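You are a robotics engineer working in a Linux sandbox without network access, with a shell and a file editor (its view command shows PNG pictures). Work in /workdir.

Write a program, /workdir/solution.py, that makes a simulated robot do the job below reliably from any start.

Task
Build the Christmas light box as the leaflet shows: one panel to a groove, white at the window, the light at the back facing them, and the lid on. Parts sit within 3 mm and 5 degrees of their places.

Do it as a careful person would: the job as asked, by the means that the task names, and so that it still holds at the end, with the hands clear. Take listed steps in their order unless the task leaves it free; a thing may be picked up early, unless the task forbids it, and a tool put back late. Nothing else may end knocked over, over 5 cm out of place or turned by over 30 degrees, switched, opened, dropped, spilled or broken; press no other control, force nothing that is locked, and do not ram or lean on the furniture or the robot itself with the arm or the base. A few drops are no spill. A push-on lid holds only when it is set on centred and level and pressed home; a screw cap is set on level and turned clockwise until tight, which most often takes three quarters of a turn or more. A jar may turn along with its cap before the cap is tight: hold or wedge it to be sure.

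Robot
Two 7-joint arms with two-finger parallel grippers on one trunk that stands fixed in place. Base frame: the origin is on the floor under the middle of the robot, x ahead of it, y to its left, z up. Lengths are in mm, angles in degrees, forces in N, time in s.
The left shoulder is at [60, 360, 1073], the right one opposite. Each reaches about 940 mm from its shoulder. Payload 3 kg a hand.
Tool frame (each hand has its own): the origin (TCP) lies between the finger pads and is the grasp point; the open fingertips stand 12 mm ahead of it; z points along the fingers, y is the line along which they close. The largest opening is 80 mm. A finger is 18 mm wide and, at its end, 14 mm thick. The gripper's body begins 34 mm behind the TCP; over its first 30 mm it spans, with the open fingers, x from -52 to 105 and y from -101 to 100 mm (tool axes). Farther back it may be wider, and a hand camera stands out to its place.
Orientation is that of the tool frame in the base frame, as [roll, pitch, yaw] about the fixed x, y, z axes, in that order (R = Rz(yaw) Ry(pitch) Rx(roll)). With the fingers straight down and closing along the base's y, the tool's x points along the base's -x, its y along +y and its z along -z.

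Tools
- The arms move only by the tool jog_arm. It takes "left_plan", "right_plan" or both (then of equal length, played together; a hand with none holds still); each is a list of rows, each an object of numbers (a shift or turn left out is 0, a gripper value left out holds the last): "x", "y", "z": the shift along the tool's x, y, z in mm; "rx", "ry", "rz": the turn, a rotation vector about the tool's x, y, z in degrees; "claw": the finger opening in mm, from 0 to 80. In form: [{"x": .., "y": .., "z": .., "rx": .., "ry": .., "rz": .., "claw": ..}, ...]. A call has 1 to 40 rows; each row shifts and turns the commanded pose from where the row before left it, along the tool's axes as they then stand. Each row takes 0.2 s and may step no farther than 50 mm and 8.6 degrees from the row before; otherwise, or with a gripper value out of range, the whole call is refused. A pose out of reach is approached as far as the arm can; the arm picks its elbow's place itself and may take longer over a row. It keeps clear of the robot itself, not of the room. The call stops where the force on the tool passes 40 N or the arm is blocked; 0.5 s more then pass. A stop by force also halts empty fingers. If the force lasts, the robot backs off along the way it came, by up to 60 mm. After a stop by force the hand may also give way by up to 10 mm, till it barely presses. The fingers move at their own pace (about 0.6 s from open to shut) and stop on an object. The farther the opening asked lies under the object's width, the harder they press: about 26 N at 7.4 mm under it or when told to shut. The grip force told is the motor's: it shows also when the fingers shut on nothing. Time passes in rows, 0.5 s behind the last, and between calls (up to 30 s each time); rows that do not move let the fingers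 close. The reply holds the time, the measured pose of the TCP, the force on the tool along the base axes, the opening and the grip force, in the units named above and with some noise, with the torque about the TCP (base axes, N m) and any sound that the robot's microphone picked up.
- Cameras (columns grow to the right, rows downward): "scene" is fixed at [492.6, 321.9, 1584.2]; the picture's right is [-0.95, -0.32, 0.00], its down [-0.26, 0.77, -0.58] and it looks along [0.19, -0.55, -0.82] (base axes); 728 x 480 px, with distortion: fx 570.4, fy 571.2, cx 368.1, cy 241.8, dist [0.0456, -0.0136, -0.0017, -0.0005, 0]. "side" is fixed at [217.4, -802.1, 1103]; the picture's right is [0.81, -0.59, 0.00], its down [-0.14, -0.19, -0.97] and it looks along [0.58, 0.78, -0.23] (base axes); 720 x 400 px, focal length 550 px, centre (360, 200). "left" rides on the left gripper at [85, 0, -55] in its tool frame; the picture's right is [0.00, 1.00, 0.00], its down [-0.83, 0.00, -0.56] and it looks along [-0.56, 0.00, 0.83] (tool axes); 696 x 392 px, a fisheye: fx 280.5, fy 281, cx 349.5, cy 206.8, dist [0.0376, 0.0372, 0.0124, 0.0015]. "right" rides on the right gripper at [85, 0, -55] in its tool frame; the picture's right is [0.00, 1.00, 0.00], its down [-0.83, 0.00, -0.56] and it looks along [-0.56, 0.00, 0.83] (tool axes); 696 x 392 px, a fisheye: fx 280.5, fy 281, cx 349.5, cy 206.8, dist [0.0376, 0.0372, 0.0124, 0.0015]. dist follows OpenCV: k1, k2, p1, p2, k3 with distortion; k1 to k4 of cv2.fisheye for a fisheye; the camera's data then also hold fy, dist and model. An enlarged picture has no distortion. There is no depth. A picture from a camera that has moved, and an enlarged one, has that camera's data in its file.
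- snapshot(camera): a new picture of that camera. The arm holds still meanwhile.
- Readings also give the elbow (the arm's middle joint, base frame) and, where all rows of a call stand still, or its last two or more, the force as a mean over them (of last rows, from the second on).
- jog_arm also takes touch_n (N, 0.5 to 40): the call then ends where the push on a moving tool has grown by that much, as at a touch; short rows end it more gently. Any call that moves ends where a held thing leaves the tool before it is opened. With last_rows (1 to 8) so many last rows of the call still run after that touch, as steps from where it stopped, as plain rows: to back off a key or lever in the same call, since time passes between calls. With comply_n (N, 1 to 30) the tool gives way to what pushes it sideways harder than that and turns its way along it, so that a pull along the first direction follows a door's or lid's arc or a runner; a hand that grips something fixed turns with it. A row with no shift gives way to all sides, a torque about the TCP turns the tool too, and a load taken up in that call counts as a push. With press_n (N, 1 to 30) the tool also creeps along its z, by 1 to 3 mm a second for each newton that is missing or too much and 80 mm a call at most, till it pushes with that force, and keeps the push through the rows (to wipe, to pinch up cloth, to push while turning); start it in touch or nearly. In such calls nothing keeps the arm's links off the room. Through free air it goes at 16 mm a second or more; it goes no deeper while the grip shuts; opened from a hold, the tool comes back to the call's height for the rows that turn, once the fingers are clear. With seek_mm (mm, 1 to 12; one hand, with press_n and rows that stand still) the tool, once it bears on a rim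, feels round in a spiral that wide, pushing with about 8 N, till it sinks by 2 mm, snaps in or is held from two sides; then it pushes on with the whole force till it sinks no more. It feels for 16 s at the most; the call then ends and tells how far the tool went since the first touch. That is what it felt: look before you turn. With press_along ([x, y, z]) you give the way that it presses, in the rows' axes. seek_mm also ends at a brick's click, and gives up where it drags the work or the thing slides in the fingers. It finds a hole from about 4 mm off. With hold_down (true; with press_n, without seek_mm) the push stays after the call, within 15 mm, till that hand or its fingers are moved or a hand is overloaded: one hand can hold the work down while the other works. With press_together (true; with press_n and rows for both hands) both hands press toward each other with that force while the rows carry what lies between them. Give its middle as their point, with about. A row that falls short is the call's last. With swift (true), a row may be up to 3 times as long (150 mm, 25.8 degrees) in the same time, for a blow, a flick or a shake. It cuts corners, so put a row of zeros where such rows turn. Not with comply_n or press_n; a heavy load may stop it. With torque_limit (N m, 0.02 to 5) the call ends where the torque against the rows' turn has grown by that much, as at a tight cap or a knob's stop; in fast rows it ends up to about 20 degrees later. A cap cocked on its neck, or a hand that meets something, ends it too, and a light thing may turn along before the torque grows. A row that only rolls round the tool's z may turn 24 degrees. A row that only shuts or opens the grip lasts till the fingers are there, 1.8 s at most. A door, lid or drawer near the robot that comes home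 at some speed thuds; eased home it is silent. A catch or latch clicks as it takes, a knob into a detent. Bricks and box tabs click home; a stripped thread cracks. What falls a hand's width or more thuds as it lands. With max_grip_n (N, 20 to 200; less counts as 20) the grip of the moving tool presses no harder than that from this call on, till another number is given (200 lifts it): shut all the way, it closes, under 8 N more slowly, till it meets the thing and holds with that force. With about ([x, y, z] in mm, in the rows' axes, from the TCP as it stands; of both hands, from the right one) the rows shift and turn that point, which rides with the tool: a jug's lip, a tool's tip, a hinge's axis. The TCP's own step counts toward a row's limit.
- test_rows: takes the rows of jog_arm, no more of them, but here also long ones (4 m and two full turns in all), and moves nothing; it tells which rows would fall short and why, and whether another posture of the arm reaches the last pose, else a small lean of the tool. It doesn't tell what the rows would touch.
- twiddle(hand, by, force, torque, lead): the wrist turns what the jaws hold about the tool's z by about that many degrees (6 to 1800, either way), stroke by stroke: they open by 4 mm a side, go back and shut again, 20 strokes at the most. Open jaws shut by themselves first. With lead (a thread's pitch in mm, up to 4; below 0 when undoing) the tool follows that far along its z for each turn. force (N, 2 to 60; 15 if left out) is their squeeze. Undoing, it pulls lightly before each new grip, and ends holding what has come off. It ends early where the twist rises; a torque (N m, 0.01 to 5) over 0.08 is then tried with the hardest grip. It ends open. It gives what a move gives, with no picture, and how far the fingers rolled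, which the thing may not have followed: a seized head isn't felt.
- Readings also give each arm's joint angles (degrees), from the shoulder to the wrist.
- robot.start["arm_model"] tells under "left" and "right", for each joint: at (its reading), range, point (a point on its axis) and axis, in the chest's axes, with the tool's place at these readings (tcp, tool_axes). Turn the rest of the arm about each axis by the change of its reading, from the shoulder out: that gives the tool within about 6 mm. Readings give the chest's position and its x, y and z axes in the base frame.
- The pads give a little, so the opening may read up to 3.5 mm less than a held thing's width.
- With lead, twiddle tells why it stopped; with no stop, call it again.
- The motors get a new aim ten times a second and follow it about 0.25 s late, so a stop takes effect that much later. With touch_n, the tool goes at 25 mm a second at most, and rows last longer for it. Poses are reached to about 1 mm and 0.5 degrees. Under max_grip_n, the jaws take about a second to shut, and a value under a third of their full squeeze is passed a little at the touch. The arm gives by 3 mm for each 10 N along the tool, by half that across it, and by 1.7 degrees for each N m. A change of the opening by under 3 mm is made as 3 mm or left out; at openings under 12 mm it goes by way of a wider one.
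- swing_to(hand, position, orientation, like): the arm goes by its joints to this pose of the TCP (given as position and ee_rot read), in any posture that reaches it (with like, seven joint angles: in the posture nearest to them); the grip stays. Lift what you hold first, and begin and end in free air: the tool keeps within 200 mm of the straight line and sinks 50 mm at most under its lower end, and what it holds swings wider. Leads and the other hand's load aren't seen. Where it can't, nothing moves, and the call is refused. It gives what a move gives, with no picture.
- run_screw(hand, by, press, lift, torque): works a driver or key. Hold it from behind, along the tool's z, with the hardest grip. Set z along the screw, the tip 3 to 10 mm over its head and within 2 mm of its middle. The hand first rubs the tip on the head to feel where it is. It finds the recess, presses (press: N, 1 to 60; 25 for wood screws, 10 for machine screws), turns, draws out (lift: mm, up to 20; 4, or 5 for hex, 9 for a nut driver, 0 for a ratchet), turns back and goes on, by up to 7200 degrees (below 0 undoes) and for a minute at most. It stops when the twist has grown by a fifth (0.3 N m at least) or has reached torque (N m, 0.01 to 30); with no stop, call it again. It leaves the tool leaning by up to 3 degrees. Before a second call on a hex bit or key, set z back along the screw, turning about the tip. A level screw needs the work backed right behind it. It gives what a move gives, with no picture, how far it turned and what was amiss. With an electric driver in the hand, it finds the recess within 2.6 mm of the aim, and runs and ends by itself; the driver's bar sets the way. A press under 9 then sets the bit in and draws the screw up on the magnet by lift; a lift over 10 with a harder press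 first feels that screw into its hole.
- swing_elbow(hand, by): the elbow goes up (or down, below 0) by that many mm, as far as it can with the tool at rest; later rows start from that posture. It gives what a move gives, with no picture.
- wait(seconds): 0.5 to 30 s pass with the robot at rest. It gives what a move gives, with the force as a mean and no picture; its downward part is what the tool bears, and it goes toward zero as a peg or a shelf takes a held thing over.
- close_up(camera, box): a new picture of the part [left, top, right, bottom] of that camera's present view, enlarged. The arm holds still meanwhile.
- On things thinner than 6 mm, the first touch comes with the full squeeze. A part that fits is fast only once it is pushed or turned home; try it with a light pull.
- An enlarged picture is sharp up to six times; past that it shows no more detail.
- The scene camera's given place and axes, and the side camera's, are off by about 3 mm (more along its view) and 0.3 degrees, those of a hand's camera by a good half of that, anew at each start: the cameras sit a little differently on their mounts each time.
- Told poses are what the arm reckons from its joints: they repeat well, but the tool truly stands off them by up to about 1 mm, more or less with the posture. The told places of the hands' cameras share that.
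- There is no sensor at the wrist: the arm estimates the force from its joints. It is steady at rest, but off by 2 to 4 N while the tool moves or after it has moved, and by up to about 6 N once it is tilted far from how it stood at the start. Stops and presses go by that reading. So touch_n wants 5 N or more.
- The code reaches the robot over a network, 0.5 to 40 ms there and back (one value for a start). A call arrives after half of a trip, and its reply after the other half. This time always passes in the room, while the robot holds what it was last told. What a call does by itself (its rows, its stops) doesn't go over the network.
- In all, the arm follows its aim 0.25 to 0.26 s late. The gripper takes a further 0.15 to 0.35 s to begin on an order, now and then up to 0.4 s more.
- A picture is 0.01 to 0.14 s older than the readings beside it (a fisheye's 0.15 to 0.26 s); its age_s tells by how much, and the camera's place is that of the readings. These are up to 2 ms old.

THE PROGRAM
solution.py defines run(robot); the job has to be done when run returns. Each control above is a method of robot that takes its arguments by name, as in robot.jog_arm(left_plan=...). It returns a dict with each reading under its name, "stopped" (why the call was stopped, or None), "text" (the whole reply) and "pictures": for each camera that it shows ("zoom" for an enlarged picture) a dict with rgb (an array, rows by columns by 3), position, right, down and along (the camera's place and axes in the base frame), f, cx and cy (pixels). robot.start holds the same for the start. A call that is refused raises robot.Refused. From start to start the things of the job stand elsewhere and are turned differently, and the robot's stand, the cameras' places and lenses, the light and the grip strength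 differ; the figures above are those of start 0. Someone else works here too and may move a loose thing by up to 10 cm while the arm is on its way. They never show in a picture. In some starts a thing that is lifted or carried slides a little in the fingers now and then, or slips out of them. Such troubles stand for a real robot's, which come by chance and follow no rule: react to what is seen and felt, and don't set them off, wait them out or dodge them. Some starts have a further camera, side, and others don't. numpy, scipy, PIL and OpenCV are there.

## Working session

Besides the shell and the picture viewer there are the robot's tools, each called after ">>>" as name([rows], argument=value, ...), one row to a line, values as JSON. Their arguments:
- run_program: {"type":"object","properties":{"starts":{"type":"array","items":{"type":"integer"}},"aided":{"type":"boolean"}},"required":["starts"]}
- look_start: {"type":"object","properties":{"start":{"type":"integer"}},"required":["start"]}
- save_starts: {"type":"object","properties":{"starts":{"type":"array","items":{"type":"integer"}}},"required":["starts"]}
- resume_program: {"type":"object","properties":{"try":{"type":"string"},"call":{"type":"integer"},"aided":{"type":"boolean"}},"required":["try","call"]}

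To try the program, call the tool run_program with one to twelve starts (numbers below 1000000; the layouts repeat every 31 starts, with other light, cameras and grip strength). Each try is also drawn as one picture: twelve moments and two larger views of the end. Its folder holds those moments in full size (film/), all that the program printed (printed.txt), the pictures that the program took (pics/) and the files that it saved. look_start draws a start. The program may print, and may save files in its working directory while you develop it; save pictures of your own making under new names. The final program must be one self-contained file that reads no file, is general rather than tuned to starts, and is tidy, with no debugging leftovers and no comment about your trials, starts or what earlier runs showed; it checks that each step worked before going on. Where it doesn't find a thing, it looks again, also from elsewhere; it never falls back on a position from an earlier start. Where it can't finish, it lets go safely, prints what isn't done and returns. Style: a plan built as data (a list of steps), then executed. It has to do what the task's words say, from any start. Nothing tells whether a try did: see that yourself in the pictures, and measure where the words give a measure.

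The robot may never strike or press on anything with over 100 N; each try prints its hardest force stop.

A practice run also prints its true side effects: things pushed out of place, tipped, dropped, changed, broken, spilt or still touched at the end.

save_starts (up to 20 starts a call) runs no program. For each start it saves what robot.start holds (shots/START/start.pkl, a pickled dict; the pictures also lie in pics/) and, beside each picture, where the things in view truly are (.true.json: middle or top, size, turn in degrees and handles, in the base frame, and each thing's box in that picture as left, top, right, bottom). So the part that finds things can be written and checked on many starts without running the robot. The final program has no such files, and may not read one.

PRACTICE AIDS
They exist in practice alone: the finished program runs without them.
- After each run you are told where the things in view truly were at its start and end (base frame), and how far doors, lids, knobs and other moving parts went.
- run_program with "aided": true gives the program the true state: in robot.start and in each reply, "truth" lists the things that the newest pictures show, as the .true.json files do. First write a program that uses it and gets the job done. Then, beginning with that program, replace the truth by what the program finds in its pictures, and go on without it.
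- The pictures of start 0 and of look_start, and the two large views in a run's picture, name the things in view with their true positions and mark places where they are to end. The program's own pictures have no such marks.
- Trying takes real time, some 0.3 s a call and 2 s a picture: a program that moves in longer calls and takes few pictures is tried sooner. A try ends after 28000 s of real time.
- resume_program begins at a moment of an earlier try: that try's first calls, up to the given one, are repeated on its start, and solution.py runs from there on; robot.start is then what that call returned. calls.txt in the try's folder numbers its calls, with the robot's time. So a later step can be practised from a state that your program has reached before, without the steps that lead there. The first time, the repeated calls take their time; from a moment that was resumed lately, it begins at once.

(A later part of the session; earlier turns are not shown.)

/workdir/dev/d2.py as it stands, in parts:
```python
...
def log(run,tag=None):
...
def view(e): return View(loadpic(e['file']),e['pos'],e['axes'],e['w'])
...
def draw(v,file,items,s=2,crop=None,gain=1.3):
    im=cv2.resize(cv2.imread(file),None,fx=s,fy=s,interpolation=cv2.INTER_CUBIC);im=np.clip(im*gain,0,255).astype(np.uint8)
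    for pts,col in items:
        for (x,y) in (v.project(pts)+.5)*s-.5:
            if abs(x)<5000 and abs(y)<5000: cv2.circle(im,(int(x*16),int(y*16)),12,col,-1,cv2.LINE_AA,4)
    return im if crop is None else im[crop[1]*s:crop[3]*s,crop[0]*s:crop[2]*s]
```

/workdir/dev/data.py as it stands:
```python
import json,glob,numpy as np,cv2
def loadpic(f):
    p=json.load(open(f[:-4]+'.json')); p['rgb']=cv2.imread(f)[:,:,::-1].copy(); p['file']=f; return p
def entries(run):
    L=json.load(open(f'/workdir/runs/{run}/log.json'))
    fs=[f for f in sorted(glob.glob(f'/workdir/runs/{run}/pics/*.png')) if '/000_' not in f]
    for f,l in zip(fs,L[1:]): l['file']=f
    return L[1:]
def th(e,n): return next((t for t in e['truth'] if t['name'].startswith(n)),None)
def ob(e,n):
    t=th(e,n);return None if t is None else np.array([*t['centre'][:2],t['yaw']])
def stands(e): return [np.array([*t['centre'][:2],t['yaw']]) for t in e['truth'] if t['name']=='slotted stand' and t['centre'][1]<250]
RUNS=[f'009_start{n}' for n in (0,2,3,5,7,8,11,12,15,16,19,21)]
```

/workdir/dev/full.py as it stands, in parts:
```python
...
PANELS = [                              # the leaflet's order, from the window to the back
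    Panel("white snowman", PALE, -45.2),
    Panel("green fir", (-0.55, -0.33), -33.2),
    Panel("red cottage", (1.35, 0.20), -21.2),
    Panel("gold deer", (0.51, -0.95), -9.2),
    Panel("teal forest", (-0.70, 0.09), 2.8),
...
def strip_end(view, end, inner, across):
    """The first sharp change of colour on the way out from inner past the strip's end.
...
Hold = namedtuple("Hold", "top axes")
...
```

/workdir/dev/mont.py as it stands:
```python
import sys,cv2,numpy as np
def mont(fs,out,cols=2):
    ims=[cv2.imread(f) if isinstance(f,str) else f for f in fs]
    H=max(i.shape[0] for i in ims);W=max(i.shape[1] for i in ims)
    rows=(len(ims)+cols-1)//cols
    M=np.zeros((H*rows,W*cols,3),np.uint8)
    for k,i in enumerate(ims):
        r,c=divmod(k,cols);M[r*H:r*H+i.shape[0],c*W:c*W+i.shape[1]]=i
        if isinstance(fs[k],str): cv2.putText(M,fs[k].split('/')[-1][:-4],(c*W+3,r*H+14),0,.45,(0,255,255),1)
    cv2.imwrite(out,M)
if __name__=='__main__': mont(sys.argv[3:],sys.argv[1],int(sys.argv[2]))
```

```bash
cd /workdir; cat dev/s3.py
```

```text
# ---------------------------------------------------------------------------- the job

PARKED = (430.0, 540.0, 1100.0)         # the left hand, out of the way
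WITHDRAWN = (500.0, -370.0, 1080.0)     # the right hand, when all is done
OUTLOOKS = [((640, -380, 1080), -18), ((640, -170, 1080), -18), ((620, 30, 1080), -18),      # place and tilt
            ((720, 20, 1060), 0), ((750, -170, 1060), 0), ((750, -380, 1060), 0)]
OTHER_OUTLOOKS = [(0, 0, 0), (-30, 45, 20), (20, -45, 0), (-60, 0, 40)]                     # shifts of them
SEARCH_OUTLOOKS = [((-110, 0), 180, -22), ((-40, -130), 180, 0), ((40, 0), 180, 20),         # round a lost panel:
                   ((-40, 130), 180, 0), ((0, 0), 270, 0)]                                  # shift, yaw and tilt
SEARCH_Z = 1005.0

# A panel's way into its groove, as inset, height and roll: the near corner goes in and slides up to
# the wall; the far corner follows; the panel comes level.
INSET = 2.2
ENTRY = [[(INSET, -3, ROLL), (0, -6.5, ROLL)], [(0, -15, ROLL)], [(-0.6, -17, 0), (0.5, -24, 0)]]


class Thing:
    """Something on the table, as it was last seen."""

    def __init__(self, name, shape):
        self.name, self.shape = name, shape
        self.pose, self.z = None, shape.top
        self.home = None                # where it stood before the robot slid it

    @property
    def footprint(self):
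        return self.pose, self.shape.size

    def found_at(self, pose):
        """Takes a pose whose yaw is known but for a half turn."""
        yaw = -90 if self.pose is None else self.pose[2]
        self.pose, self.z = np.append(pose[:2], yaw + wrap(pose[2] - yaw, 180)), self.shape.top


class Job:
    def __init__(self, robot):
        self.arm, self.left = Arm(robot, "right"), Arm(robot, "left")
        self.case, self.lid = Thing("case", CASE), Thing("lid", LID)
        self.stands = [Thing("right stand", STAND), Thing("left stand", STAND)]
        self.table = self.front = None  # the table's colour and its front edge
        self.slots = {}                 # the stand and the grip for each panel that is not in the case yet
        self.held = None                # the panel or lid in the hand
        self.gripped = None             # how it was taken
        self.hold = None                # and how it was last seen to be held
        self.astray = None              # the top and axes, as last known, of the part that is being moved
        self.aside = 0.0                # how far to the side the hand's camera shows what is midway between the pads
        self.cover = None               # the lid's flat pose while it lies on the case
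        self.surveys = 0

    # -- finding things

    def park_left_hand(self):
        if self.left.position[1] < PARKED[1] - 90:
            self.left.rise(PARKED[2])
            self.left.move((np.array(PARKED), down(180)))

    def survey(self):
        """Looks over the whole table, each time from somewhat different places."""
        shift = np.array(OTHER_OUTLOOKS[self.surveys % len(OTHER_OUTLOOKS)], float)
        self.surveys += 1
        views = []
        for place, tilt in OUTLOOKS:
            self.arm.travel(place + shift, down(180, tilt), 1040, claw=None if self.held else 80)
            views.append(self.arm.look())
        self.table = table_colour(views, *WORK_AREA)
        self.front = table_front(views, self.table)
        if self.astray and not self.slots:
            raised = [LID._replace(top=LID_ON_Z + rise) for rise in (0, 6, 11)]
            self.cover = next((pose for shape in raised for pose in find(views, shape, self.table)), None)
        wanted = [(STAND, self.stands)] + ([(RIM, [self.case]), (LID, [self.lid])] if self.cover is None else [])
        for shape, things in wanted:
            poses = sorted(find(views, shape, self.table, len(things)), key=lambda pose: pose[1])
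            if len(poses) == len(things):
                for thing, pose in zip(things, poses):
                    thing.found_at(pose)
            elif things[0].pose is None:        # a fallen panel may hide a thing; the close look before each use tells
                raise Setback(f"the {' or '.join(thing.name for thing in things)} is not to be seen")
        return views

    def find_parts(self):
        views = self.survey()
        places = list(product(self.stands, SLOTS))
        merits = np.array([slot_contents(views, stand.pose, slot, self.table) for stand, slot in places]).T
        if merits.max(1).min() < 0.04:
            raise Setback("a panel is not to be seen")
        brightness = np.array([edge_brightness(views, stand.pose, slot) for stand, slot in places])
        merits[-1] *= np.median(brightness) / brightness        # of the two pale ones, the light has dark edges
        for panel, place in zip(PANELS, linear_sum_assignment(merits, maximize=True)[1]):
            self.slots[panel] = places[place][0], panel_grip(panel, places[place][1])

    def sight(self, thing, half=10, view=None):
        """Brings the thing's pose up to date from a close view."""
        view = view or self.arm.look()
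        x, z = along_lines(rectangle(PANEL_WIDTH, PANEL_TOP - STAND.top), 15)[0].T
        for stand, grip in self.slots.values():
            if stand is thing:
                view.cover(on(stand.pose, x, grip.y, z + (PANEL_TOP + STAND.top) / 2))
        sighting = track(view, thing.shape, thing.pose, self.table, half)
        if sighting.share < (0.6 if np.linalg.norm((sighting.pose - thing.pose)[:2]) < 6 else 0.75):
            raise Setback(f"the {thing.name} is not where it was")
        thing.pose, thing.z = sighting.pose, sighting.z

    def inspect_case(self):
        """Measures the case from above and sees on which side its window is."""
        self.arm.travel(*within_reach(on(self.case.pose, 0, 0, 960), down(180)), CARRY_Z)
        view = self.arm.look()
        rim = face_front(view, track(view, RIM, self.case.pose, self.table, 14, 6))
        if rim is None:
            raise Setback("the case's grooves are not to be seen")
        self.case.pose = rim.pose
        self.sight(self.case, view=view)

    # -- taking hold and sliding

    def take_hold(self, thing, grip):
        """Looks at the thing from just above the grip, comes down on it gently and shuts the fingers."""
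        self.arm.travel(*hand_on(thing.pose, grip, 60), CLEAR_Z, claw=grip.width + 32)
        self.sight(thing)
        self.arm.move(hand_on(thing.pose, grip, 30))
        self.close_on(thing.name, hand_on(thing.pose, grip), grip.width)

    def close_on(self, name, pose, width):
        if self.arm.feel(pose, step=10) and self.arm.position[2] > pose[0][2] + 2:
            raise Setback(f"the hand met something on its way down to the {name}")
        self.arm.grip(0)
        if not self.grips(width):
            raise Setback(f"the fingers closed to {self.arm.opening} mm, not on the {width} mm expected")

    def grips(self, width):
        return max(0.6, width - 3.5) < self.arm.opening < width + 2

    def place_in_hand(self):
        """The top and the axes of what the hand holds."""
        return self.arm.position + self.arm.axes @ self.hold.top, self.arm.axes @ self.hold.axes

    def release(self, opening):
        if self.held:
            self.held, self.astray = None, self.place_in_hand()
        self.arm.grip(opening)

    def slide(self, thing, plan):
        if plan is None:
            raise Setback(f"there is no room to slide the {thing.name}")
        path, grip = plan
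        self.take_hold(thing, grip)
        if thing.home is None:
            thing.home = thing.pose
        self.arm.move(*(hand_on(pose, grip) for pose in np.linspace(thing.pose, path[-1], 5)), step=7, swing=2)
        thing.pose = path[-1]
        self.arm.grip(grip.width + 22)
        self.arm.move(hand_on(thing.pose, grip, 60))
        self.sight(thing, 16)

    def knob_grip(self):
        """The grip on the lid's knob that faces most nearly ahead and keeps the hand's body off what is tall."""
        tall = [self.case.footprint, *(part(stand.pose, 0, grip.y, PANEL_WIDTH, grip.width)
                                       for stand, grip in self.slots.values())]

        def merit(yaw):
            body = part((*self.lid.pose[:2], yaw), 26.5, 0, 157, 202)
            return min(10, *(clearance(body, footprint) for footprint in tall)) - abs(yaw - 180) / 30

        return Grip(0, 0, KNOB_GRIP_Z, max(range(105, 286, 15), key=merit) - self.lid.pose[2], 0, KNOB_WIDTH)

    def bring_case_in_reach(self):
        """Slides the case to where the arm can serve its grooves, and the lid out of its way first."""
        self.inspect_case()
        panels = [panel for panel in PANELS if panel in self.slots]
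        if case_in_reach(self.case.pose, panels, 8):
            return
        walls = [grip for grip in CASE_GRIPS if panels == PANELS or (grip.y > 0 and PANELS[-1] in panels)]
        plan = plan_slide(self.case, walls, self.stands, range(-60, 61, 5),
                          lambda pose: case_in_reach(pose, panels, 14), self.front)

        def lid_clear(pose, room=12):
            return all(clearance((place, CASE.size), (pose, LID.size)) >= room for place in plan[0][2:])

        if plan and not lid_clear(self.lid.pose, 3):
            others = [self.case, *self.stands]
            self.slide(self.lid, plan_slide(self.lid, [self.knob_grip()], others, [0], lid_clear, self.front))
        self.slide(self.case, plan)
        if not case_in_reach(self.case.pose, panels, 6):
            raise Setback("the case is still out of reach")

    def bring_stand_in_reach(self, stand):
        """Draws the stand nearer by one of its panels, more or less lengthwise."""
        grips = [grip for owner, grip in self.slots.values() if owner is stand]
        if panels_in_reach(stand.pose, grips, 7):
            return

        def suits(pose):
            return abs((pose - stand.pose) @ on((0, 0, pose[2]), 1, 0, 0)) <= 20 and panels_in_reach(pose, grips, 16)

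        others = [thing for thing in (self.case, self.lid, *self.stands) if thing is not stand]
        handles = [grip._replace(z=836, tilt=0) for grip in grips]
        self.slide(stand, plan_slide(stand, handles, others, [0], suits, self.front))
        if not panels_in_reach(stand.pose, grips, 5):
            raise Setback(f"the {stand.name} is still out of reach")

    def push_stand_back(self, stand):
        """Pushes an emptied stand that was drawn nearer back to its place, with both fingertips on its front."""
        loaded = any(owner is stand for owner, _ in self.slots.values())
        if loaded or stand.home is None or stand.home[0] - stand.pose[0] < 20:
            return
        grip = Grip(0, -STAND.size[1] / 2 - 9, 758, -90, 0, 0)
        self.arm.travel(*hand_on(stand.pose, grip._replace(y=-60), 160), CLEAR_Z, claw=80)
        self.sight(stand)
        before = grip._replace(y=grip.y - 12)
        self.arm.move(hand_on(stand.pose, before, 130), hand_on(stand.pose, before, 30))
        if self.arm.feel(hand_on(stand.pose, before), step=10):
            raise Setback(f"the hand met something in front of the {stand.name}")
        push = hand_on(stand.pose, grip), hand_on(stand.home, grip), hand_on(stand.home, before)
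        self.arm.move(*push, step=7, swing=2)
        stand.pose = stand.home
        self.arm.move(hand_on(stand.pose, before, 130), hand_on(stand.pose, grip._replace(y=-60), 160))
        self.sight(stand, 25)

    # -- the panels

    def put_panel_in(self, panel):
        seated = self.recover(panel) if self.astray and not self.held else False
        if not seated:
            if not self.held:
                self.take_panel(panel)
            self.line_up(panel)
            self.lower(panel)
            if not self.in_groove(panel):
                raise Setback("the panel is not to be seen in its groove")
        del self.slots[panel]
        self.astray = None

    def take_panel(self, panel):
        stand, grip = self.slots[panel]
        if not case_in_reach(self.case.pose, [panel], 2):
            self.bring_case_in_reach()
        if not panels_in_reach(stand.pose, [grip], 2):
            self.bring_stand_in_reach(stand)
        self.astray = self.astray or self.place_in_stand(panel)
        self.take_hold(stand, grip._replace(y=grip.y + self.aside))
        top, axes = self.arm.holding(*self.place_in_stand(panel))
        self.held = panel
        self.gripped = self.hold = Hold(top * (1, 0, 1), turn(turn_between(np.eye(3), axes) * (0, 1, 0)))
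        self.arm.rise(CARRY_Z, step=25)

    def place_in_stand(self, panel):
        stand, grip = self.slots[panel]
        return on(stand.pose, 0, grip.y, PANEL_TOP), down(stand.pose[2])

    def over_groove(self, panel, inset, height, roll):
        return over_groove(self.case.pose, self.case.z, panel.groove, self.hold, inset, height, roll)

    def line_up(self, panel):
        """Hovers over the groove until two looks in a row agree on the way in."""
        self.arm.travel(*self.over_groove(panel, INSET, 18, ROLL), CARRY_Z, step=30)
        last = None
        for _ in range(5):
            view = self.arm.look(STRIP_BOX)
            self.sight_panel(view, panel)
            self.sight(self.case, view=view)
            position, axes = self.over_groove(panel, INSET, 8, ROLL)
            foot = position + axes @ (60, 0, 70)
            if last and np.linalg.norm(foot - last[0]) < 2 and np.linalg.norm(turn_between(last[1], axes)) < 1.5:
                return
            last = foot, axes
            self.arm.move((position, axes), step=10, swing=3)
        raise Setback("the looks at the panel over its groove do not agree")

    def sight_panel(self, view, panel):
        """Measures how the panel lies between the pads now."""
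        hold, share = fit_held_panel(view, [self.arm.look(box) for box in END_BOXES], panel, self.gripped, self.hold)
        if share < 0.55:
            raise Setback("the panel is not to be seen in the hand")
        self.hold, self.aside = hold, hold.top[1]

    def lower(self, panel):
        """Feels the panel into its groove and lets it go."""
        for stage in ENTRY:
            if self.arm.feel(*(self.over_groove(panel, *mark) for mark in stage)):
                raise Setback("the panel caught on the case")
            if far_end_shift(self.arm.look(END_BOXES[0]), panel, self.hold) > 3.5:
                raise Setback("the panel turned in the fingers")
        position, axes = self.over_groove(panel, *ENTRY[-1][-1])
        if self.arm.feel((np.append(position[:2], RELEASE_Z), axes), step=10, force=12):
            raise Setback("the panel stuck in its groove")
        self.release(panel.thickness + 14)

    def in_groove(self, panel):
        outlook = over_groove(self.case.pose, RIM_Z, panel.groove, panel_hold(), 0, 14, 0)
        self.arm.travel(*within_reach(*outlook, 2), CLEAR_Z, claw=40)
        view = self.arm.look()
        self.sight(self.case, view=view)
        return groove_filling(view, self.case, panel, self.table) >= 0.5

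    # -- a panel that has slipped out of the hand

    def recover(self, panel):
        """Looks round where the panel was last and takes it if it is loose; tells whether it is in its groove."""
        near, upright = self.astray
        views = []
        for shift, yaw, tilt in SEARCH_OUTLOOKS:
            self.arm.travel(*within_reach(np.append(near[:2] + shift, SEARCH_Z), down(yaw, tilt)), SEARCH_Z, claw=80)
            views.append(self.arm.look())
        if np.linalg.norm(np.subtract(panel.colour, RED)) < 0.3:
            for view, z in product(views, (TABLE_Z, LID.top)):
                view.cover(on(self.lid.pose, *along_lines(LID.lines, 20)[0].T, z))
        top, axes, clarity = locate_panel(views, panel, self.table, near, upright)
        slot = self.place_in_stand(panel)
        if clarity > 0.25 and np.linalg.norm(top - slot[0]) > 12:
            plan = plan_retrieval(panel, (top, axes), slot, self.blocks(panel))
            if plan:
                self.retrieve(panel, top, axes, *plan)
            sticks_out = top[2] > RIM_Z + 12 and np.linalg.norm((top - self.case.pose)[:2]) < 100
            if self.held or sticks_out:
                return False
        return self.in_groove(panel)

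    def retrieve(self, panel, top, axes, hold, opening):
        """Takes the loose panel; unless it has the usual hold, it stands the panel in its slot."""
        position, hand = hand_holding(hold, top, axes)
        before = within_reach(position - 35 * hand[:, 2], hand, 1)
        self.arm.travel(*before, SEARCH_Z, claw=opening)
        if not self.arm.feel((position, hand), force=5):
            self.arm.grip(0)
        if self.grips(panel.thickness):
            self.held, self.gripped, self.hold = panel, hold, hold
        else:
            self.arm.move(before, step=10, claw=opening)
        self.arm.rise(SEARCH_Z - 15, step=10)
        if self.held and hold is not RETRIEVAL_HOLDS[0]:
            self.set_down()

    def blocks(self, panel):
        """Everything on the table but this panel, each as a footprint and the height of its top."""
        grooves = [other.groove for other in PANELS if other not in self.slots]
        return [(part((*WORK_AREA[0], 0), 0, 0, 2000, 2000), TABLE_Z),
                (part(self.lid.pose, 0, 0, KNOB_WIDTH, KNOB_WIDTH), KNOB_GRIP_Z + 12),
                *((thing.footprint, thing.shape.top) for thing in (self.lid, *self.stands)),
                *((part(self.case.pose, x, 0, 10, CASE.size[1]), RIM_Z) for x in (-61.5, 61.5)),
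                *((part(self.case.pose, 0, y, CASE.size[0], 4), RIM_Z) for y in (-54, 54, *grooves)),
                *((part(stand.pose, 0, grip.y, PANEL_WIDTH, grip.width), PANEL_TOP)
                  for other, (stand, grip) in self.slots.items() if other != panel)]

    # -- the lid

    def put_lid_on(self):
        if self.cover is None:
            self.bring_lid()
        else:
            self.retake_lid()
        self.arm.jog([{"z": 1.2}] * 4 + [{"z": -1.2}] * 4)      # presses it home
        self.release(KNOB_WIDTH + 32)
        if not self.sits(self.sight_cover()):
            raise Setback("the lid does not sit on the case")

    def hand_over(self, pose, height):
        """The hand's pose over the middle of the case, turned as it is when it holds the lid there."""
        return on(pose, 0, 0, height), down(200 + wrap(pose[2] + self.knob_grip().yaw - 200, 180))

    def bring_lid(self):
        """Takes the lid from the table and lowers it over the rim."""
        if not case_in_reach(self.case.pose, [], 2):
            self.bring_case_in_reach()
        self.arm.travel(*within_reach(*self.hand_over(self.case.pose, 925)), CLEAR_Z, claw=KNOB_WIDTH + 32)
        self.sight(self.case)
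        self.arm.move((on(self.case.pose, 0, 0, 872), self.arm.axes))
        self.sight(self.case, 4)     # from where the lid will be seen, so that the camera's errors cancel
        grip = self.knob_grip()
        flat = down(self.case.pose[2] + 180 * round((yaw_of(self.arm.axes) - grip.yaw - self.case.pose[2]) / 180))

        def over_case(height):
            return hand_holding(self.hold, on(self.case.pose, 0, 0, self.case.z + LID_ON_Z - RIM_Z + height), flat)

        self.take_hold(self.lid, grip)
        self.held, self.hold = self.lid, self.arm.holding(on(self.lid.pose, 0, 0, self.lid.z), down(self.lid.pose[2]))
        self.arm.rise(890, step=20)
        self.sight_lid()
        self.arm.travel(*over_case(22), 890, step=30)
        self.sight_lid()
        self.arm.move(over_case(16), step=4, swing=2)
        if not self.arm.feel(over_case(-7), step=1.5) or self.arm.position[2] > over_case(3)[0][2]:
            raise Setback("the lid did not come down over the rim")
        self.cover = self.case.pose

    def retake_lid(self):
        """Takes the lid where it lies on the case; if it lies askew, the setback has it put back on the table."""
        lid = self.sight_cover()
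        knob = on(lid.pose, 0, 0, lid.z + KNOB_GRIP_Z - LID.top)
        self.arm.move((knob + (0, 0, 30), self.arm.axes))
        self.close_on("lid", (knob, self.arm.axes), KNOB_WIDTH)
        self.held, self.hold = self.lid, self.arm.holding(on(lid.pose, 0, 0, lid.z), down(lid.pose[2]))
        if not self.sits(lid):
            raise Setback("the lid lies askew on the case")

    def sight_lid(self):
        """Measures how the lid hangs in the hand now."""
        top, axes = self.place_in_hand()
        lid = fit_lid(self.arm.look(), np.append(top[:2], yaw_of(axes)), top[2], self.table)
        if lid.share < 0.6:
            raise Setback("the lid is not to be seen in the hand")
        axes = turn([0, 0, lid.pose[2]]) @ turn([lid.slant[1], -lid.slant[0], 0]) @ down(0)
        self.hold = self.arm.holding(on(lid.pose, 0, 0, lid.z), axes)

    def sight_cover(self):
        """Measures the lid on the case, from above."""
        self.arm.travel(*within_reach(*self.hand_over(self.cover, 930)), CLEAR_Z, claw=KNOB_WIDTH + 32)
        pose = np.append(self.cover[:2], yaw_of(self.arm.axes) - self.knob_grip().yaw)
        lid = fit_lid(self.arm.look(), pose, LID_ON_Z + 9, self.table)
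        if lid.share < 0.6:
            raise Setback("the lid is not to be seen on the case")
        return lid

    def sits(self, lid):
        return abs(lid.z - self.case.z - LID_ON_Z + RIM_Z) < 3.5 and np.abs(lid.slant).max() < 2

    # -- after a setback, and at the end

    def set_down(self):
        """Returns what the hand holds to where it came from; with a panel it feels for the slot."""
        if self.held is self.lid:
            top, axes, width = on(self.lid.pose, 0, 0, LID.top), down(self.lid.pose[2]), KNOB_WIDTH
        else:
            (top, axes), width = self.place_in_stand(self.held), self.held.thickness
        position, hand = hand_holding(self.hold, top, axes)
        self.arm.travel(position + (0, 0, 25), hand, CARRY_Z, step=30)

        def sink(across):
            self.arm.move((position + axes @ (0, across, -25), hand), step=10)
            self.arm.feel((position + axes @ (0, across, 3), hand), force=6)
            return self.arm.position[2] - position[2]

        short = {}
        for across in (0, 2.5, -2.5, 5, -5):
            short[across] = sink(across)
            if short[across] < 7:
                break
        else:
            sink(min(short, key=short.get))
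        self.release(width + 32)

    def get_clear(self):
        """Lifts the hand away from whatever it is at; it keeps hold only of a panel or the lid."""
        self.arm.jog([{"x": 0}])
        if not (self.held and self.grips(KNOB_WIDTH if self.held is self.lid else self.held.thickness)):
            self.release(min(80, self.arm.opening + 20))
        self.arm.rise(CARRY_Z, step=10)

    def regroup(self, attempt):
        """Gets clear and looks at the table anew. A panel that keeps failing is set down, to be taken afresh."""
        self.get_clear()
        if self.held is self.lid:
            self.set_down()
        if self.table is not None:
            self.survey()
        if self.held and attempt % 3 == 0:
            self.set_down()

    def let_go(self):
        self.get_clear()
        if self.held:
            self.set_down()

    def withdraw(self):
        self.arm.travel(np.array(WITHDRAWN), down(180), CARRY_Z, claw=80)


# ---------------------------------------------------------------------------- the plan

ATTEMPTS = 6
Step = namedtuple("Step", "name action arguments", defaults=[()])


def carry_out(job, step):
    """Tries the step, with a fresh look after each setback; tells whether it worked."""
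    for attempt in range(ATTEMPTS):
        try:
            if attempt:
                job.regroup(attempt)
            step.action(*step.arguments)
            return True
        except (Setback, ValueError, cv2.error) as setback:     # the latter two: a picture with nothing to go by
            print(f"Setback while trying to {step.name}: {setback}.")
    return False


def run(robot):
    job = Job(robot)
    building = [
        Step("move the left hand aside", job.park_left_hand),
        Step("find the parts", job.find_parts),
        Step("bring the case within reach", job.bring_case_in_reach),
        *(Step(f"bring the {stand.name} within reach", job.bring_stand_in_reach, [stand]) for stand in job.stands),
        *(Step(f"put the {panel.name} panel in", job.put_panel_in, [panel]) for panel in PANELS),
        Step("put the lid on", job.put_lid_on),
    ]
    tidying = [
        Step("let go", job.let_go),
        *(Step(f"push the {stand.name} back", job.push_stand_back, [stand]) for stand in job.stands),
        Step("withdraw the hand", job.withdraw),
    ]
    while building and carry_out(job, building[0]):
        building.pop(0)
    undone = building + [step for step in tidying if not carry_out(job, step)]
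    print("Not done: " + "; ".join(step.name for step in undone) + "." if undone else "The light box is built.")
```

```bash
cd /workdir; cat dev/wrap.py dev/d2.py dev/t25.py dev/t26.py dev/t27.py dev/mk.sh; ls runs/019_start145; head -c 5000 runs/019_start145/notes.txt
```

```text
# ======== development logging only
import json as _json, time as _time
_out = None; _LOG = []; _T = {}; _S = dict(n=0, pic=0, t=0)
def _note(*a):
    with np.printoptions(precision=1, suppress=True, linewidth=250):
        _out.write("%3d %5.0f " % (_S['n'], _S['t']) + " ".join(("%.2f" % x if isinstance(x, float) else str(x)) for x in a) + "\n"); _out.flush()
class _Robot:
    def __init__(s, r): s._r = r; s.start = r.start; s.Refused = r.Refused; s._see(r.start)
    def _see(s, r):
        for t in r.get('truth') or []:
            n = t['name']
            if n == 'slotted stand':
                if t['centre'][1] > 250: continue
                n = 'left stand' if t['centre'][1] > -170 else 'right stand'
            _T[n] = t
        _S['t'] = r.get('time', _S['t'])
    def __getattr__(s, name):
        def call(**k):
            _S['n'] += 1; r = getattr(s._r, name)(**k); s._see(r)
            if r.get('pictures'): _S['pic'] = _S['n']
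            if r.get('stopped'): _note('STOP', r['stopped'][:110], r.get('right_position'), r.get('right_contact_force'), r.get('right_width'))
            extra = [l[:150] for l in r['text'].split('\n') if name == 'jog_arm' and not l.startswith(('left', 'right', 'time', 'chest', 'stopped'))]
            if extra: _note('TEXT', extra)
            return r
        return call
def _true(name):
    name = {'case': 'light box case', 'lid': 'red light', 'light': 'light panel'}.get(name, name)
    return next((t for k, t in _T.items() if k.startswith(name)), None)
def _log(tag, job_arm, **k):
    _LOG.append(dict(tag=tag, call=_S['pic'], truth=list(_T.values()), pos=job_arm.position, axes=job_arm.axes, w=job_arm.opening, **k))
def _err(pose, t, per=360):
    return '' if t is None else np.array([pose[0] - t['centre'][0], pose[1] - t['centre'][1], wrap(pose[2] - t['yaw'], per)])
_run, _track, _fhp, _fhl, _gf, _co, _ps, _look = run, track, fit_held_panel, fit_lid, groove_filling, carry_out, plan_slide, Arm.look
def _look2(self, box=None):
    _S['arm'] = self; v = _look(self, box); _log('look', self); return v
Arm.look = _look2
def track(views, shape, pose, *a):
    s = _track(views, shape, pose, *a)
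    name = 'lid' if shape.colour == RED else 'case' if shape.size == CASE.size else 'left stand' if pose[1] > -170 else 'right stand'
    _note('  track', name, s.pose, 'moved', s.pose - pose, 'err', _err(s.pose, _true(name), 180), 'dz %.1f' % (s.z - shape.top), s.share)
    _log('track', _S['arm'], name=name, pose=pose, got=s.pose, z=s.z, share=s.share); _S['last'] = s; return s
def fit_held_panel(view, ends, panel, gripped, last):
    h, share = _fhp(view, ends, panel, gripped, last); t = _true(panel.name); A = _S['arm']; q = A.axes @ h.axes; c = A.position + A.axes @ h.top + 46 * q[:, 2]
    _note('  held', panel.name[:5], 'slid', (h.top - gripped.top) @ gripped.axes, turn_between(gripped.axes, h.axes), share,
          '' if t is None else 'err %s tilt %.1f/%s' % (np.round((c - t['centre']) @ q, 1), np.degrees(np.arccos(-q[2, 2])), t['tilt']))
    _log('held', A, name=panel.name, gripped=gripped, last=last, got=c, gaxes=q, share=share); return h, share
_fes = far_end_shift
def far_end_shift(view, panel, hold):
    d = _fes(view, panel, hold); t = _true(panel.name); _note('  far', float(d), '' if t is None else 'tilt %s' % t['tilt']); _log('far', _S['arm'], name=panel.name, hold=hold, d=float(d)); return d
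def fit_lid(view, pose, z, table):
    s = _fhl(view, pose, z, table); A = _S['arm']
    _note('  heldlid', 'moved', s.pose - pose, 'dz %.1f' % (s.z - z), s.slant, s.share, 'err', _err(s.pose, _true('lid'), 180), 'z %.1f' % s.z, '' if _true('lid') is None else (_true('lid')['centre'][2], _true('lid')['tilt']))
    _log('heldlid', A, pose=pose, z=z, table=table); return s
def groove_filling(view, case, panel, table):
    f = _gf(view, case, panel, table); t = _true(panel.name); c = _true('case')
    _note('  filling', f, '' if t is None else 'true %s tilt %s' % (np.round((np.array(t['centre']) - [*c['centre'][:2], 791]) @ turn([0, 0, c['yaw']]) - [0, panel.groove, 0], 1), t['tilt'])); return f
def plan_slide(thing, *a):
    p = _ps(thing, *a); _note('  plan', thing.name, None if p is None else (p[0][-1] - p[0][0], tuple(p[1])), 'front', a[-1]); return p
_lp, _pr = locate_panel, plan_retrieval
def locate_panel(views, panel, table, near, upright):
    top, q, c = _lp(views, panel, table, near, upright); t = _true(panel.name); m = top + 46 * q[:, 2]
    _note('  LOCATE', panel.name[:5], top, turn_between(down(yaw_of(q)), q), float(c), '' if t is None else 'err %s true %s tilt %s' % (np.round((m - t['centre']) @ q, 1), t['centre'], t['tilt']))
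    _log('locate', _S['arm'], name=panel.name, table=table, near=near, upright=upright, top=top, q=q, c=float(c), lid=_S['job'].lid.pose); return top, q, c
def plan_retrieval(*a):
    p = _pr(*a); _note('  retrieval', None if p is None else (round(-(p[0].top @ p[0].axes)[0]), round(turn_between(np.eye(3), p[0].axes)[1]), p[1])); return p
_ji = Job.__init__
def _ji2(self, robot): _S['job'] = self; _ji(self, robot)
Job.__init__ = _ji2
def carry_out(job, step):
    _note(step.name); return _co(job, step)
_init = Setback.__init__
Setback.__init__ = lambda self, *a: (_note('SETBACK', *a), _init(self, *a))[1]
def run(robot):
    global _out
    _out = open('notes.txt', 'w')
    try: _run(_Robot(robot)); _note('END')
    finally: _json.dump(_LOG, open('log.json', 'w'), default=lambda a: a.tolist())
import sys,json,glob,time;sys.path.insert(0,'/workdir/dev')
from full import *
from data import loadpic
from mont import mont
np.set_printoptions(precision=1,suppress=True,linewidth=220)
def log(run,tag=None):
    L=json.load(open(f'/workdir/runs/{run}/log.json'))
    fs=[f for f in sorted(glob.glob(f'/workdir/runs/{run}/pics/*.png'),key=lambda f:int(f.split('/')[-1].split('_')[0])) if '/000_' not in f]
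    calls=[e['call'] for e in L if e['tag']=='look']
    if len(fs)!=len(calls): print('picture count',run,len(fs),len(calls))
    F=dict(zip(calls,fs))
    for e in L:
        e['file']=F.get(e['call']);e['run']=run
        for k in('pos','axes','centre','paxes','got','gaxes','pose','table'):
            if k in e: e[k]=np.array(e[k])
    return [e for e in L if tag in(None,e['tag'])]
def view(e): return View(loadpic(e['file']),e['pos'],e['axes'],e['w'])
def th(e,n): return next((t for t in e['truth'] if t['name'].startswith(n)),None)
def boxpts(c,q,t,sp=3):
    size=np.array([124,t,92.]);C=np.array([(x,y,z) for x in(-.5,.5) for y in(-.5,.5) for z in(-.5,.5)])*size
    L=np.array([(a,b) for i,a in enumerate(C) for b in C[:i] if (a!=b).sum()==1 and ((a[2]<0 and b[2]<0) or (a[0]>0 and b[0]>0))])
    return c+along_lines(L,sp)[0]@q.T
def draw(v,file,items,s=2,crop=None,gain=1.3):
    im=cv2.resize(cv2.imread(file),None,fx=s,fy=s,interpolation=cv2.INTER_CUBIC);im=np.clip(im*gain,0,255).astype(np.uint8)
    for pts,col in items:
        for (x,y) in (v.project(pts)+.5)*s-.5:
            if abs(x)<5000 and abs(y)<5000: cv2.circle(im,(int(x*16),int(y*16)),12,col,-1,cv2.LINE_AA,4)
    return im if crop is None else im[crop[1]*s:crop[3]*s,crop[0]*s:crop[2]*s]
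from d2 import *
ims=[];F=[];S=[]
for r in sorted(glob.glob('/workdir/runs/01[678]_*')):
    L=log(r.split('/')[-1])
    for e in L:
        if e['tag']=='far':
            F.append((e['name'],e['d']))
            if e['d']>2.2:
                print(e['run'],e['call'],e['name'],round(e['d'],1))
                v=view(e);h=Hold(*map(np.array,e['hold']));pn=next(p for p in PANELS if p.name==e['name'])
                top,ax=v.position+v.axes@h.top,v.axes@h.axes;end,corner=top+np.outer((-.5,.5),ax[:,0])*124
                px,way,f=strip_end(v,end,corner,ax[:,1]*pn.thickness)
                im=draw(v,e['file'],[(end[None],(0,255,0))],s=1,gain=1.8);cv2.circle(im,tuple(px.astype(int)),5,(0,0,255),1);ims.append(im[:,150:550])
        if e['tag']=='track': S.append((round(e['share'],2),e['name'],e['run'][4:],e['call'],np.round(e['got']-e['pose'],0).tolist()))
for n in set(f[0] for f in F): print(n,np.percentile([f[1] for f in F if f[0]==n],[50,90,99,100]))
for n in('stand','case','lid'): print(n,*sorted(s for s in S if n in s[1])[:7],sep='\n  ')
mont(ims[:10],'/tmp/a.png',5)
from d2 import *
import full,inspect
SRC=inspect.getsource(full.strip_end)
OLD="shadow = (rise > 0) * np.clip((ridge[at + 7] + ridge[at + 11] + ridge[at + 15]) / 0.3, 0, 1)"
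VAR={'old':OLD,'a':OLD+' * (np.abs(offsets[at]) > 6)','b':OLD.replace('0.3,','np.clip(1.8 * ridge[at - 15], 0.3, 0.75),'),'c':OLD+' * np.where(np.abs(offsets[at]) > 8, 1, 0.7)'}
def job(r):
    out=[]
    L=log(r.split('/')[-1]);looks=[l for l in L if l['tag']=='look']
    for e in L:
        if e['tag'] not in('far','held'): continue
        pn=next(p for p in PANELS if p.name==e['name']);t=th(e,pn.name+' panel');row=[]
        if e['tag']=='far': v=view(e)
        else: V=[view(l) for l in looks if l['call']<=e['call']][-3:] if 0 else [view(l) for l in [l for l in looks if l['call']<=e['call']][-3:]]
        for k,w in VAR.items():
            exec(SRC.replace(OLD,w),full.__dict__)
            if e['tag']=='far': row.append(full.far_end_shift(v,pn,Hold(*map(np.array,e['hold']))))
            else:
                h,s=full.fit_held_panel(V[0],V[1:],pn,Hold(*map(np.array,e['gripped'])),Hold(*map(np.array,e['last'])))
                q=e['axes']@h.axes;c=e['pos']+e['axes']@h.top+46*q[:,2]
                row.append(np.linalg.norm(((c-t['centre'])@q)[[0,2]]))
        out.append((e['tag'],e['name'],e['run'],e['call'],row))
    return out
if __name__=='__main__':
    from multiprocessing import Pool
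    with Pool(2) as p: R=sum(p.map(job,sorted(glob.glob('/workdir/runs/01[478]_*'))),[])
    for tag in('far','held'):
        A=np.array([r[4] for r in R if r[0]==tag],float);print(tag,len(A),list(VAR),'\n',np.percentile(A,[50,90,99,100],axis=0),(A==0).sum(0))
        for r in R:
            if r[0]==tag and (max(r[4])>2.2 if tag=='far' else np.ptp(r[4])>1.2): print('  ',r[1:4],np.array(r[4]))
from d2 import *
import full,inspect
np.set_printoptions(precision=2,suppress=True,linewidth=220)
SRC=inspect.getsource(full.strip_end).replace('    first = np.argmax','    globals().update(DBG=dict(locals()))\n    first = np.argmax');exec(SRC,full.__dict__)
for run,call in(('018_start125',209),('018_start127',213),('018_start131',209)):
    e=next(e for e in log(run) if e['tag']=='far' and e['call']==call)
    full.far_end_shift(view(e),PANELS[-1],Hold(*map(np.array,e['hold'])));D=full.DBG
    o=D['offsets'][D['at']];k=np.where((o>-10)&(o<12))[0][::2]
    print(run,'noise',4*np.median(np.hypot(D['tint'],.5*D['sharp']*(1-D['shadow']))[:100]))
    for n in('rise','sharp','shadow','tint','change'): print('  ',n,D[n][k])
    print('   ridge',D['ridge'][D['at']][k]); print('   col',D['middle'][D['at']][k[[0,-1]]])
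cd /workdir; cat dev/s1.py dev/s2.py dev/s3.py > dev/full.py; cat dev/full.py ${1:-dev/wrap.py} > solution.py; python -c "import solution"; rm -rf __pycache__
calls.txt
film
film.png
log.json
notes.txt
pics
printed.txt
solution.py
  0     0 move the left hand aside
  0     0 find the parts
 12    14 bring the case within reach
 14    20   track case [ 787.9 -167.7 -175.9] moved [ 0.8 -0.1 -0.1] err [-2.1 -0.7  0.1] dz 3.0 0.96
 14    20   track case [ 787.9 -167.8 -175.9] moved [ 0.  -0.1  0. ] err [-2.1 -0.8  0.1] dz 3.0 0.96
 14    20 bring the right stand within reach
 14    20 bring the left stand within reach
 14    20   plan left stand (array([-100.,  -25.,    0.]), (0, -99.0, 836, 0, 0, 2.0)) front 534.00
 16    26   track left stand [751.8  44.1 -75.7] moved [ 4.7 -3.1 -0. ] err [ 0.8 -3.9  0.3] dz 2.9 0.99
 23    36   track left stand [649.4  23.9 -75.4] moved [2.3 1.7 0.3] err [ 1.4 -2.1  0.6] dz 2.8 0.98
 23    36 put the white snowman panel in
 25    38   track left stand [649.5  22.6 -75.5] moved [ 0.1 -1.4 -0.1] err [ 1.5 -3.4  0.5] dz 2.3 0.97
 33    48   held white slid [-0.5  0.3 -3.6] [-0.1 -0.6 -0.1] 0.9682047 err [ 3.3 -0.  -4.1] tilt 4.6/4
 33    48   track case [ 787.2 -167.6 -175.8] moved [-0.8  0.2  0.1] err [-2.8 -0.6  0.2] dz 2.2 0.92
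 37    50   held white slid [  4.1   0.1 -10. ] [-0.2 -2.8 -0.1] 0.9143526 err [ 6.2  0.2 -9.9] tilt 6.4/4
 37    50   track case [ 787.2 -167.9 -175.8] moved [-0.  -0.3 -0. ] err [-2.8 -0.9  0.2] dz 1.9 0.93
 41    52   held white slid [-0.7  0.5 -3.3] [-0.1 -0.2 -0.2] 0.971008 err [ 3.9 -0.2 -3.8] tilt 1.4/1
 41    52   track case [ 786.9 -168.  -175.8] moved [-0.2 -0.1 -0. ] err [-3.1 -1.   0.2] dz 2.0 0.92
 45    53   held white slid [  4.    0.6 -10.3] [-0.1 -2.8 -0.1] 0.91404754 err [  5.8  -0.2 -10.5] tilt 6.3/3
 45    53   track case [ 787.4 -167.1 -175.8] moved [0.4 0.9 0. ] err [-2.6 -0.1  0.2] dz 2.7 0.91
 49    55   held white slid [-0.7  0.4 -3.8] [-0.1 -0.3 -0.1] 0.9688138 err [ 3.1 -0.1 -2.9] tilt 1.5/1
 49    55   track case [ 787.1 -167.8 -175.8] moved [-0.2 -0.8 -0. ] err [-2.9 -0.8  0.2] dz 2.2 0.91
 50    56 SETBACK the looks at the panel over its groove do not agree
 68    79   held white slid [ 1.5  0.4 -6.6] [-0.1 -1.5 -0.1] 0.9491652 err [ 4.5 -0.5 -6. ] tilt 5.1/4
 68    79   track case [ 787.3 -168.2 -175.8] moved [ 0.4 -0.9  0.1] err [-2.7 -1.2  0.2] dz 1.7 0.93
 72    81   held white slid [-0.6  0.5 -3.6] [-0.1 -0.5 -0.2] 0.9647055 err [ 3.2 -0.1 -3.4] tilt 3.3/3
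 72    81   track case [ 787.  -167.9 -175.8] moved [-0.3  0.4  0. ] err [-3.  -0.9  0.2] dz 2.0 0.92
 76    82   held white slid [-0.9  0.4 -3.5] [-0.1 -0.4 -0.2] 0.9663783 err [ 3.7  0.5 -3.3] tilt 3.5/3
 76    82   track case [ 787.4 -167.6 -175.8] moved [0.4 0.2 0. ] err [-2.6 -0.6  0.2] dz 2.0 0.92
 78    85   far 0.00 tilt 4
 80    86   far 0.00 tilt 4
 82    87   far 6.94 tilt 0
 82    87 SETBACK the panel turned in the fingers
100   112   held white slid [ 1.9  0.4 -6.6] [-0.1 -1.4 -0.1] 0.96235305 err [ 5.2  0.4 -6.2] tilt 5.1/4
100   112   track case [ 786.5 -168.  -176.2] moved [ 0. -1. -0.] err [-3.5 -1.  -0.2] dz 1.6 0.94
104   114   held white slid [-0.7  0.4 -3.7] [-0.1 -0.3 -0.2] 0.9749771 err [ 3.3 -0.2 -3.7] tilt 3.3/3
104   114   track case [ 786.9 -167.5 -176.1] moved [0.4 0.5 0. ] err [-3.1 -0.5 -0.1] dz 2.0 0.93
108   115   held white slid [-0.4  0.6 -3.3] [-0.1 -0.4 -0.1] 0.95938754 err [ 3.3  0.4 -3.4] tilt 3.8/3
108   115   track case [ 786.6 -167.  -176.2] moved [-0.3  0.5 -0. ] err [-3.4  0.  -0.2] dz 2.0 0.90
110   117   far 0.00 tilt 4
112   119   far 0.00 tilt 4
114   120   far 7.66 tilt 0
114   120 SETBACK the panel turned in the fingers
131   149 STOP stopped in row 5 (right hand): the force on the tool changed by as much as was asked; the commanded pose now l [549.9, 0.2, 842.7] [-1.2, 1.0, 2.4] 2.10
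133   152 STOP stopped in row 5 (right hand): the force on the tool changed by as much as was asked; the commanded pose now l [546.8, 0.6, 842.3] [-1.0, -0.6, 0.5] 2.10
135   154 STOP stopped in row 6 (right hand): the force on the tool changed by as much as was asked; the commanded pose now l [551.5, 1.0, 838.0] [-0.2, -0.6, -0.8] 2.10
137   157 STOP stopped in row 5 (right hand): the force on the tool changed by as much as was asked; the commanded pose now l [544.2, -0.5, 842.6] [0.1, -0.1, 0.6] 2.10
139   159 STOP stopped in row 4 (right hand): the force on the tool changed by as much as was asked; the commanded pose now l [555.1, 2.6, 842.5] [-0.5, 0.7, 0.0] 2.10
141   162 STOP stopped in row 8 (right hand): the force on the tool changed by as much as was asked; the commanded pose now l [551.2, 0.7, 829.3] [-1.2, -0.9, 0.1] 2.10
152   178   LOCATE white [548.5   6.  840. ] [-0. -0. -0.] 0.39 err [-1.3  1.3 -1. ] true [550.0, 5.0, 793.0] tilt 0
154   185   track case [ 786.4 -166.6 -176.1] moved [ 1.2 -0.6  0. ] err [-2.6 -0.6 -0.1] dz 2.6 0.94
154   185   filling 0.01 true [ 226.5 -142.1    2. ] tilt 0
156   190   track left stand [648.3  24.3 -76.2] moved [ 4.1 -1.6 -0.7] err [ 1.3 -3.7 -0.2] dz 2.3 0.95
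164   200   held white slid [-0.6  0.4 -3.5] [-0.1 -0.5 -0.2] 0.9756856 err [ 3.6 -0.3 -3.8] tilt 4.3/4
164   200   track case [ 785.9 -166.5 -176.2] moved 
```

```bash
cd /workdir/dev; cat > t28.py <<'E'
from d2 import *
import full
run=sys.argv[1];calls=list(map(int,sys.argv[2:]))
L=log(run);looks=[l for l in L if l['tag']=='look'];ims=[]
for e in L:
    if e['call'] not in calls or e['tag'] not in('far','held'): continue
    pn=next(p for p in PANELS if p.name==e['name'])
    if e['tag']=='far':
        v=view(e);h=Hold(*map(np.array,e['hold']));f=e['file']
    else:
        l=[l for l in looks if l['call']<=e['call']][-2];v=view(l);h=Hold(*map(np.array,e['last']));f=l['file']
    top,ax=v.position+v.axes@h.top,v.axes@h.axes;end,corner=top+np.outer((-.5,.5),ax[:,0])*124
    px,way,found=strip_end(v,end,corner,ax[:,1]*pn.thickness)
    im=draw(v,f,[(end[None],(0,255,0))],s=1,gain=1.3);cv2.circle(im,tuple(px.astype(int)),5,(0,0,255),1)
    cv2.putText(im,f"{e['call']} {found}",(210,20),0,0.6,(0,255,255),2);ims.append(im[:,200:500]);print(im.shape)
mont(ims,'/tmp/a.png',len(ims) if len(ims)<6 else (len(ims)+1)//2)
E
python t28.py 019_start145 33 37 41 45 78 80 82 114
```

```text
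(696, 696, 3)
(696, 696, 3)
(696, 696, 3)
(696, 696, 3)
(696, 696, 3)
(696, 696, 3)
(696, 696, 3)
(696, 696, 3)
```

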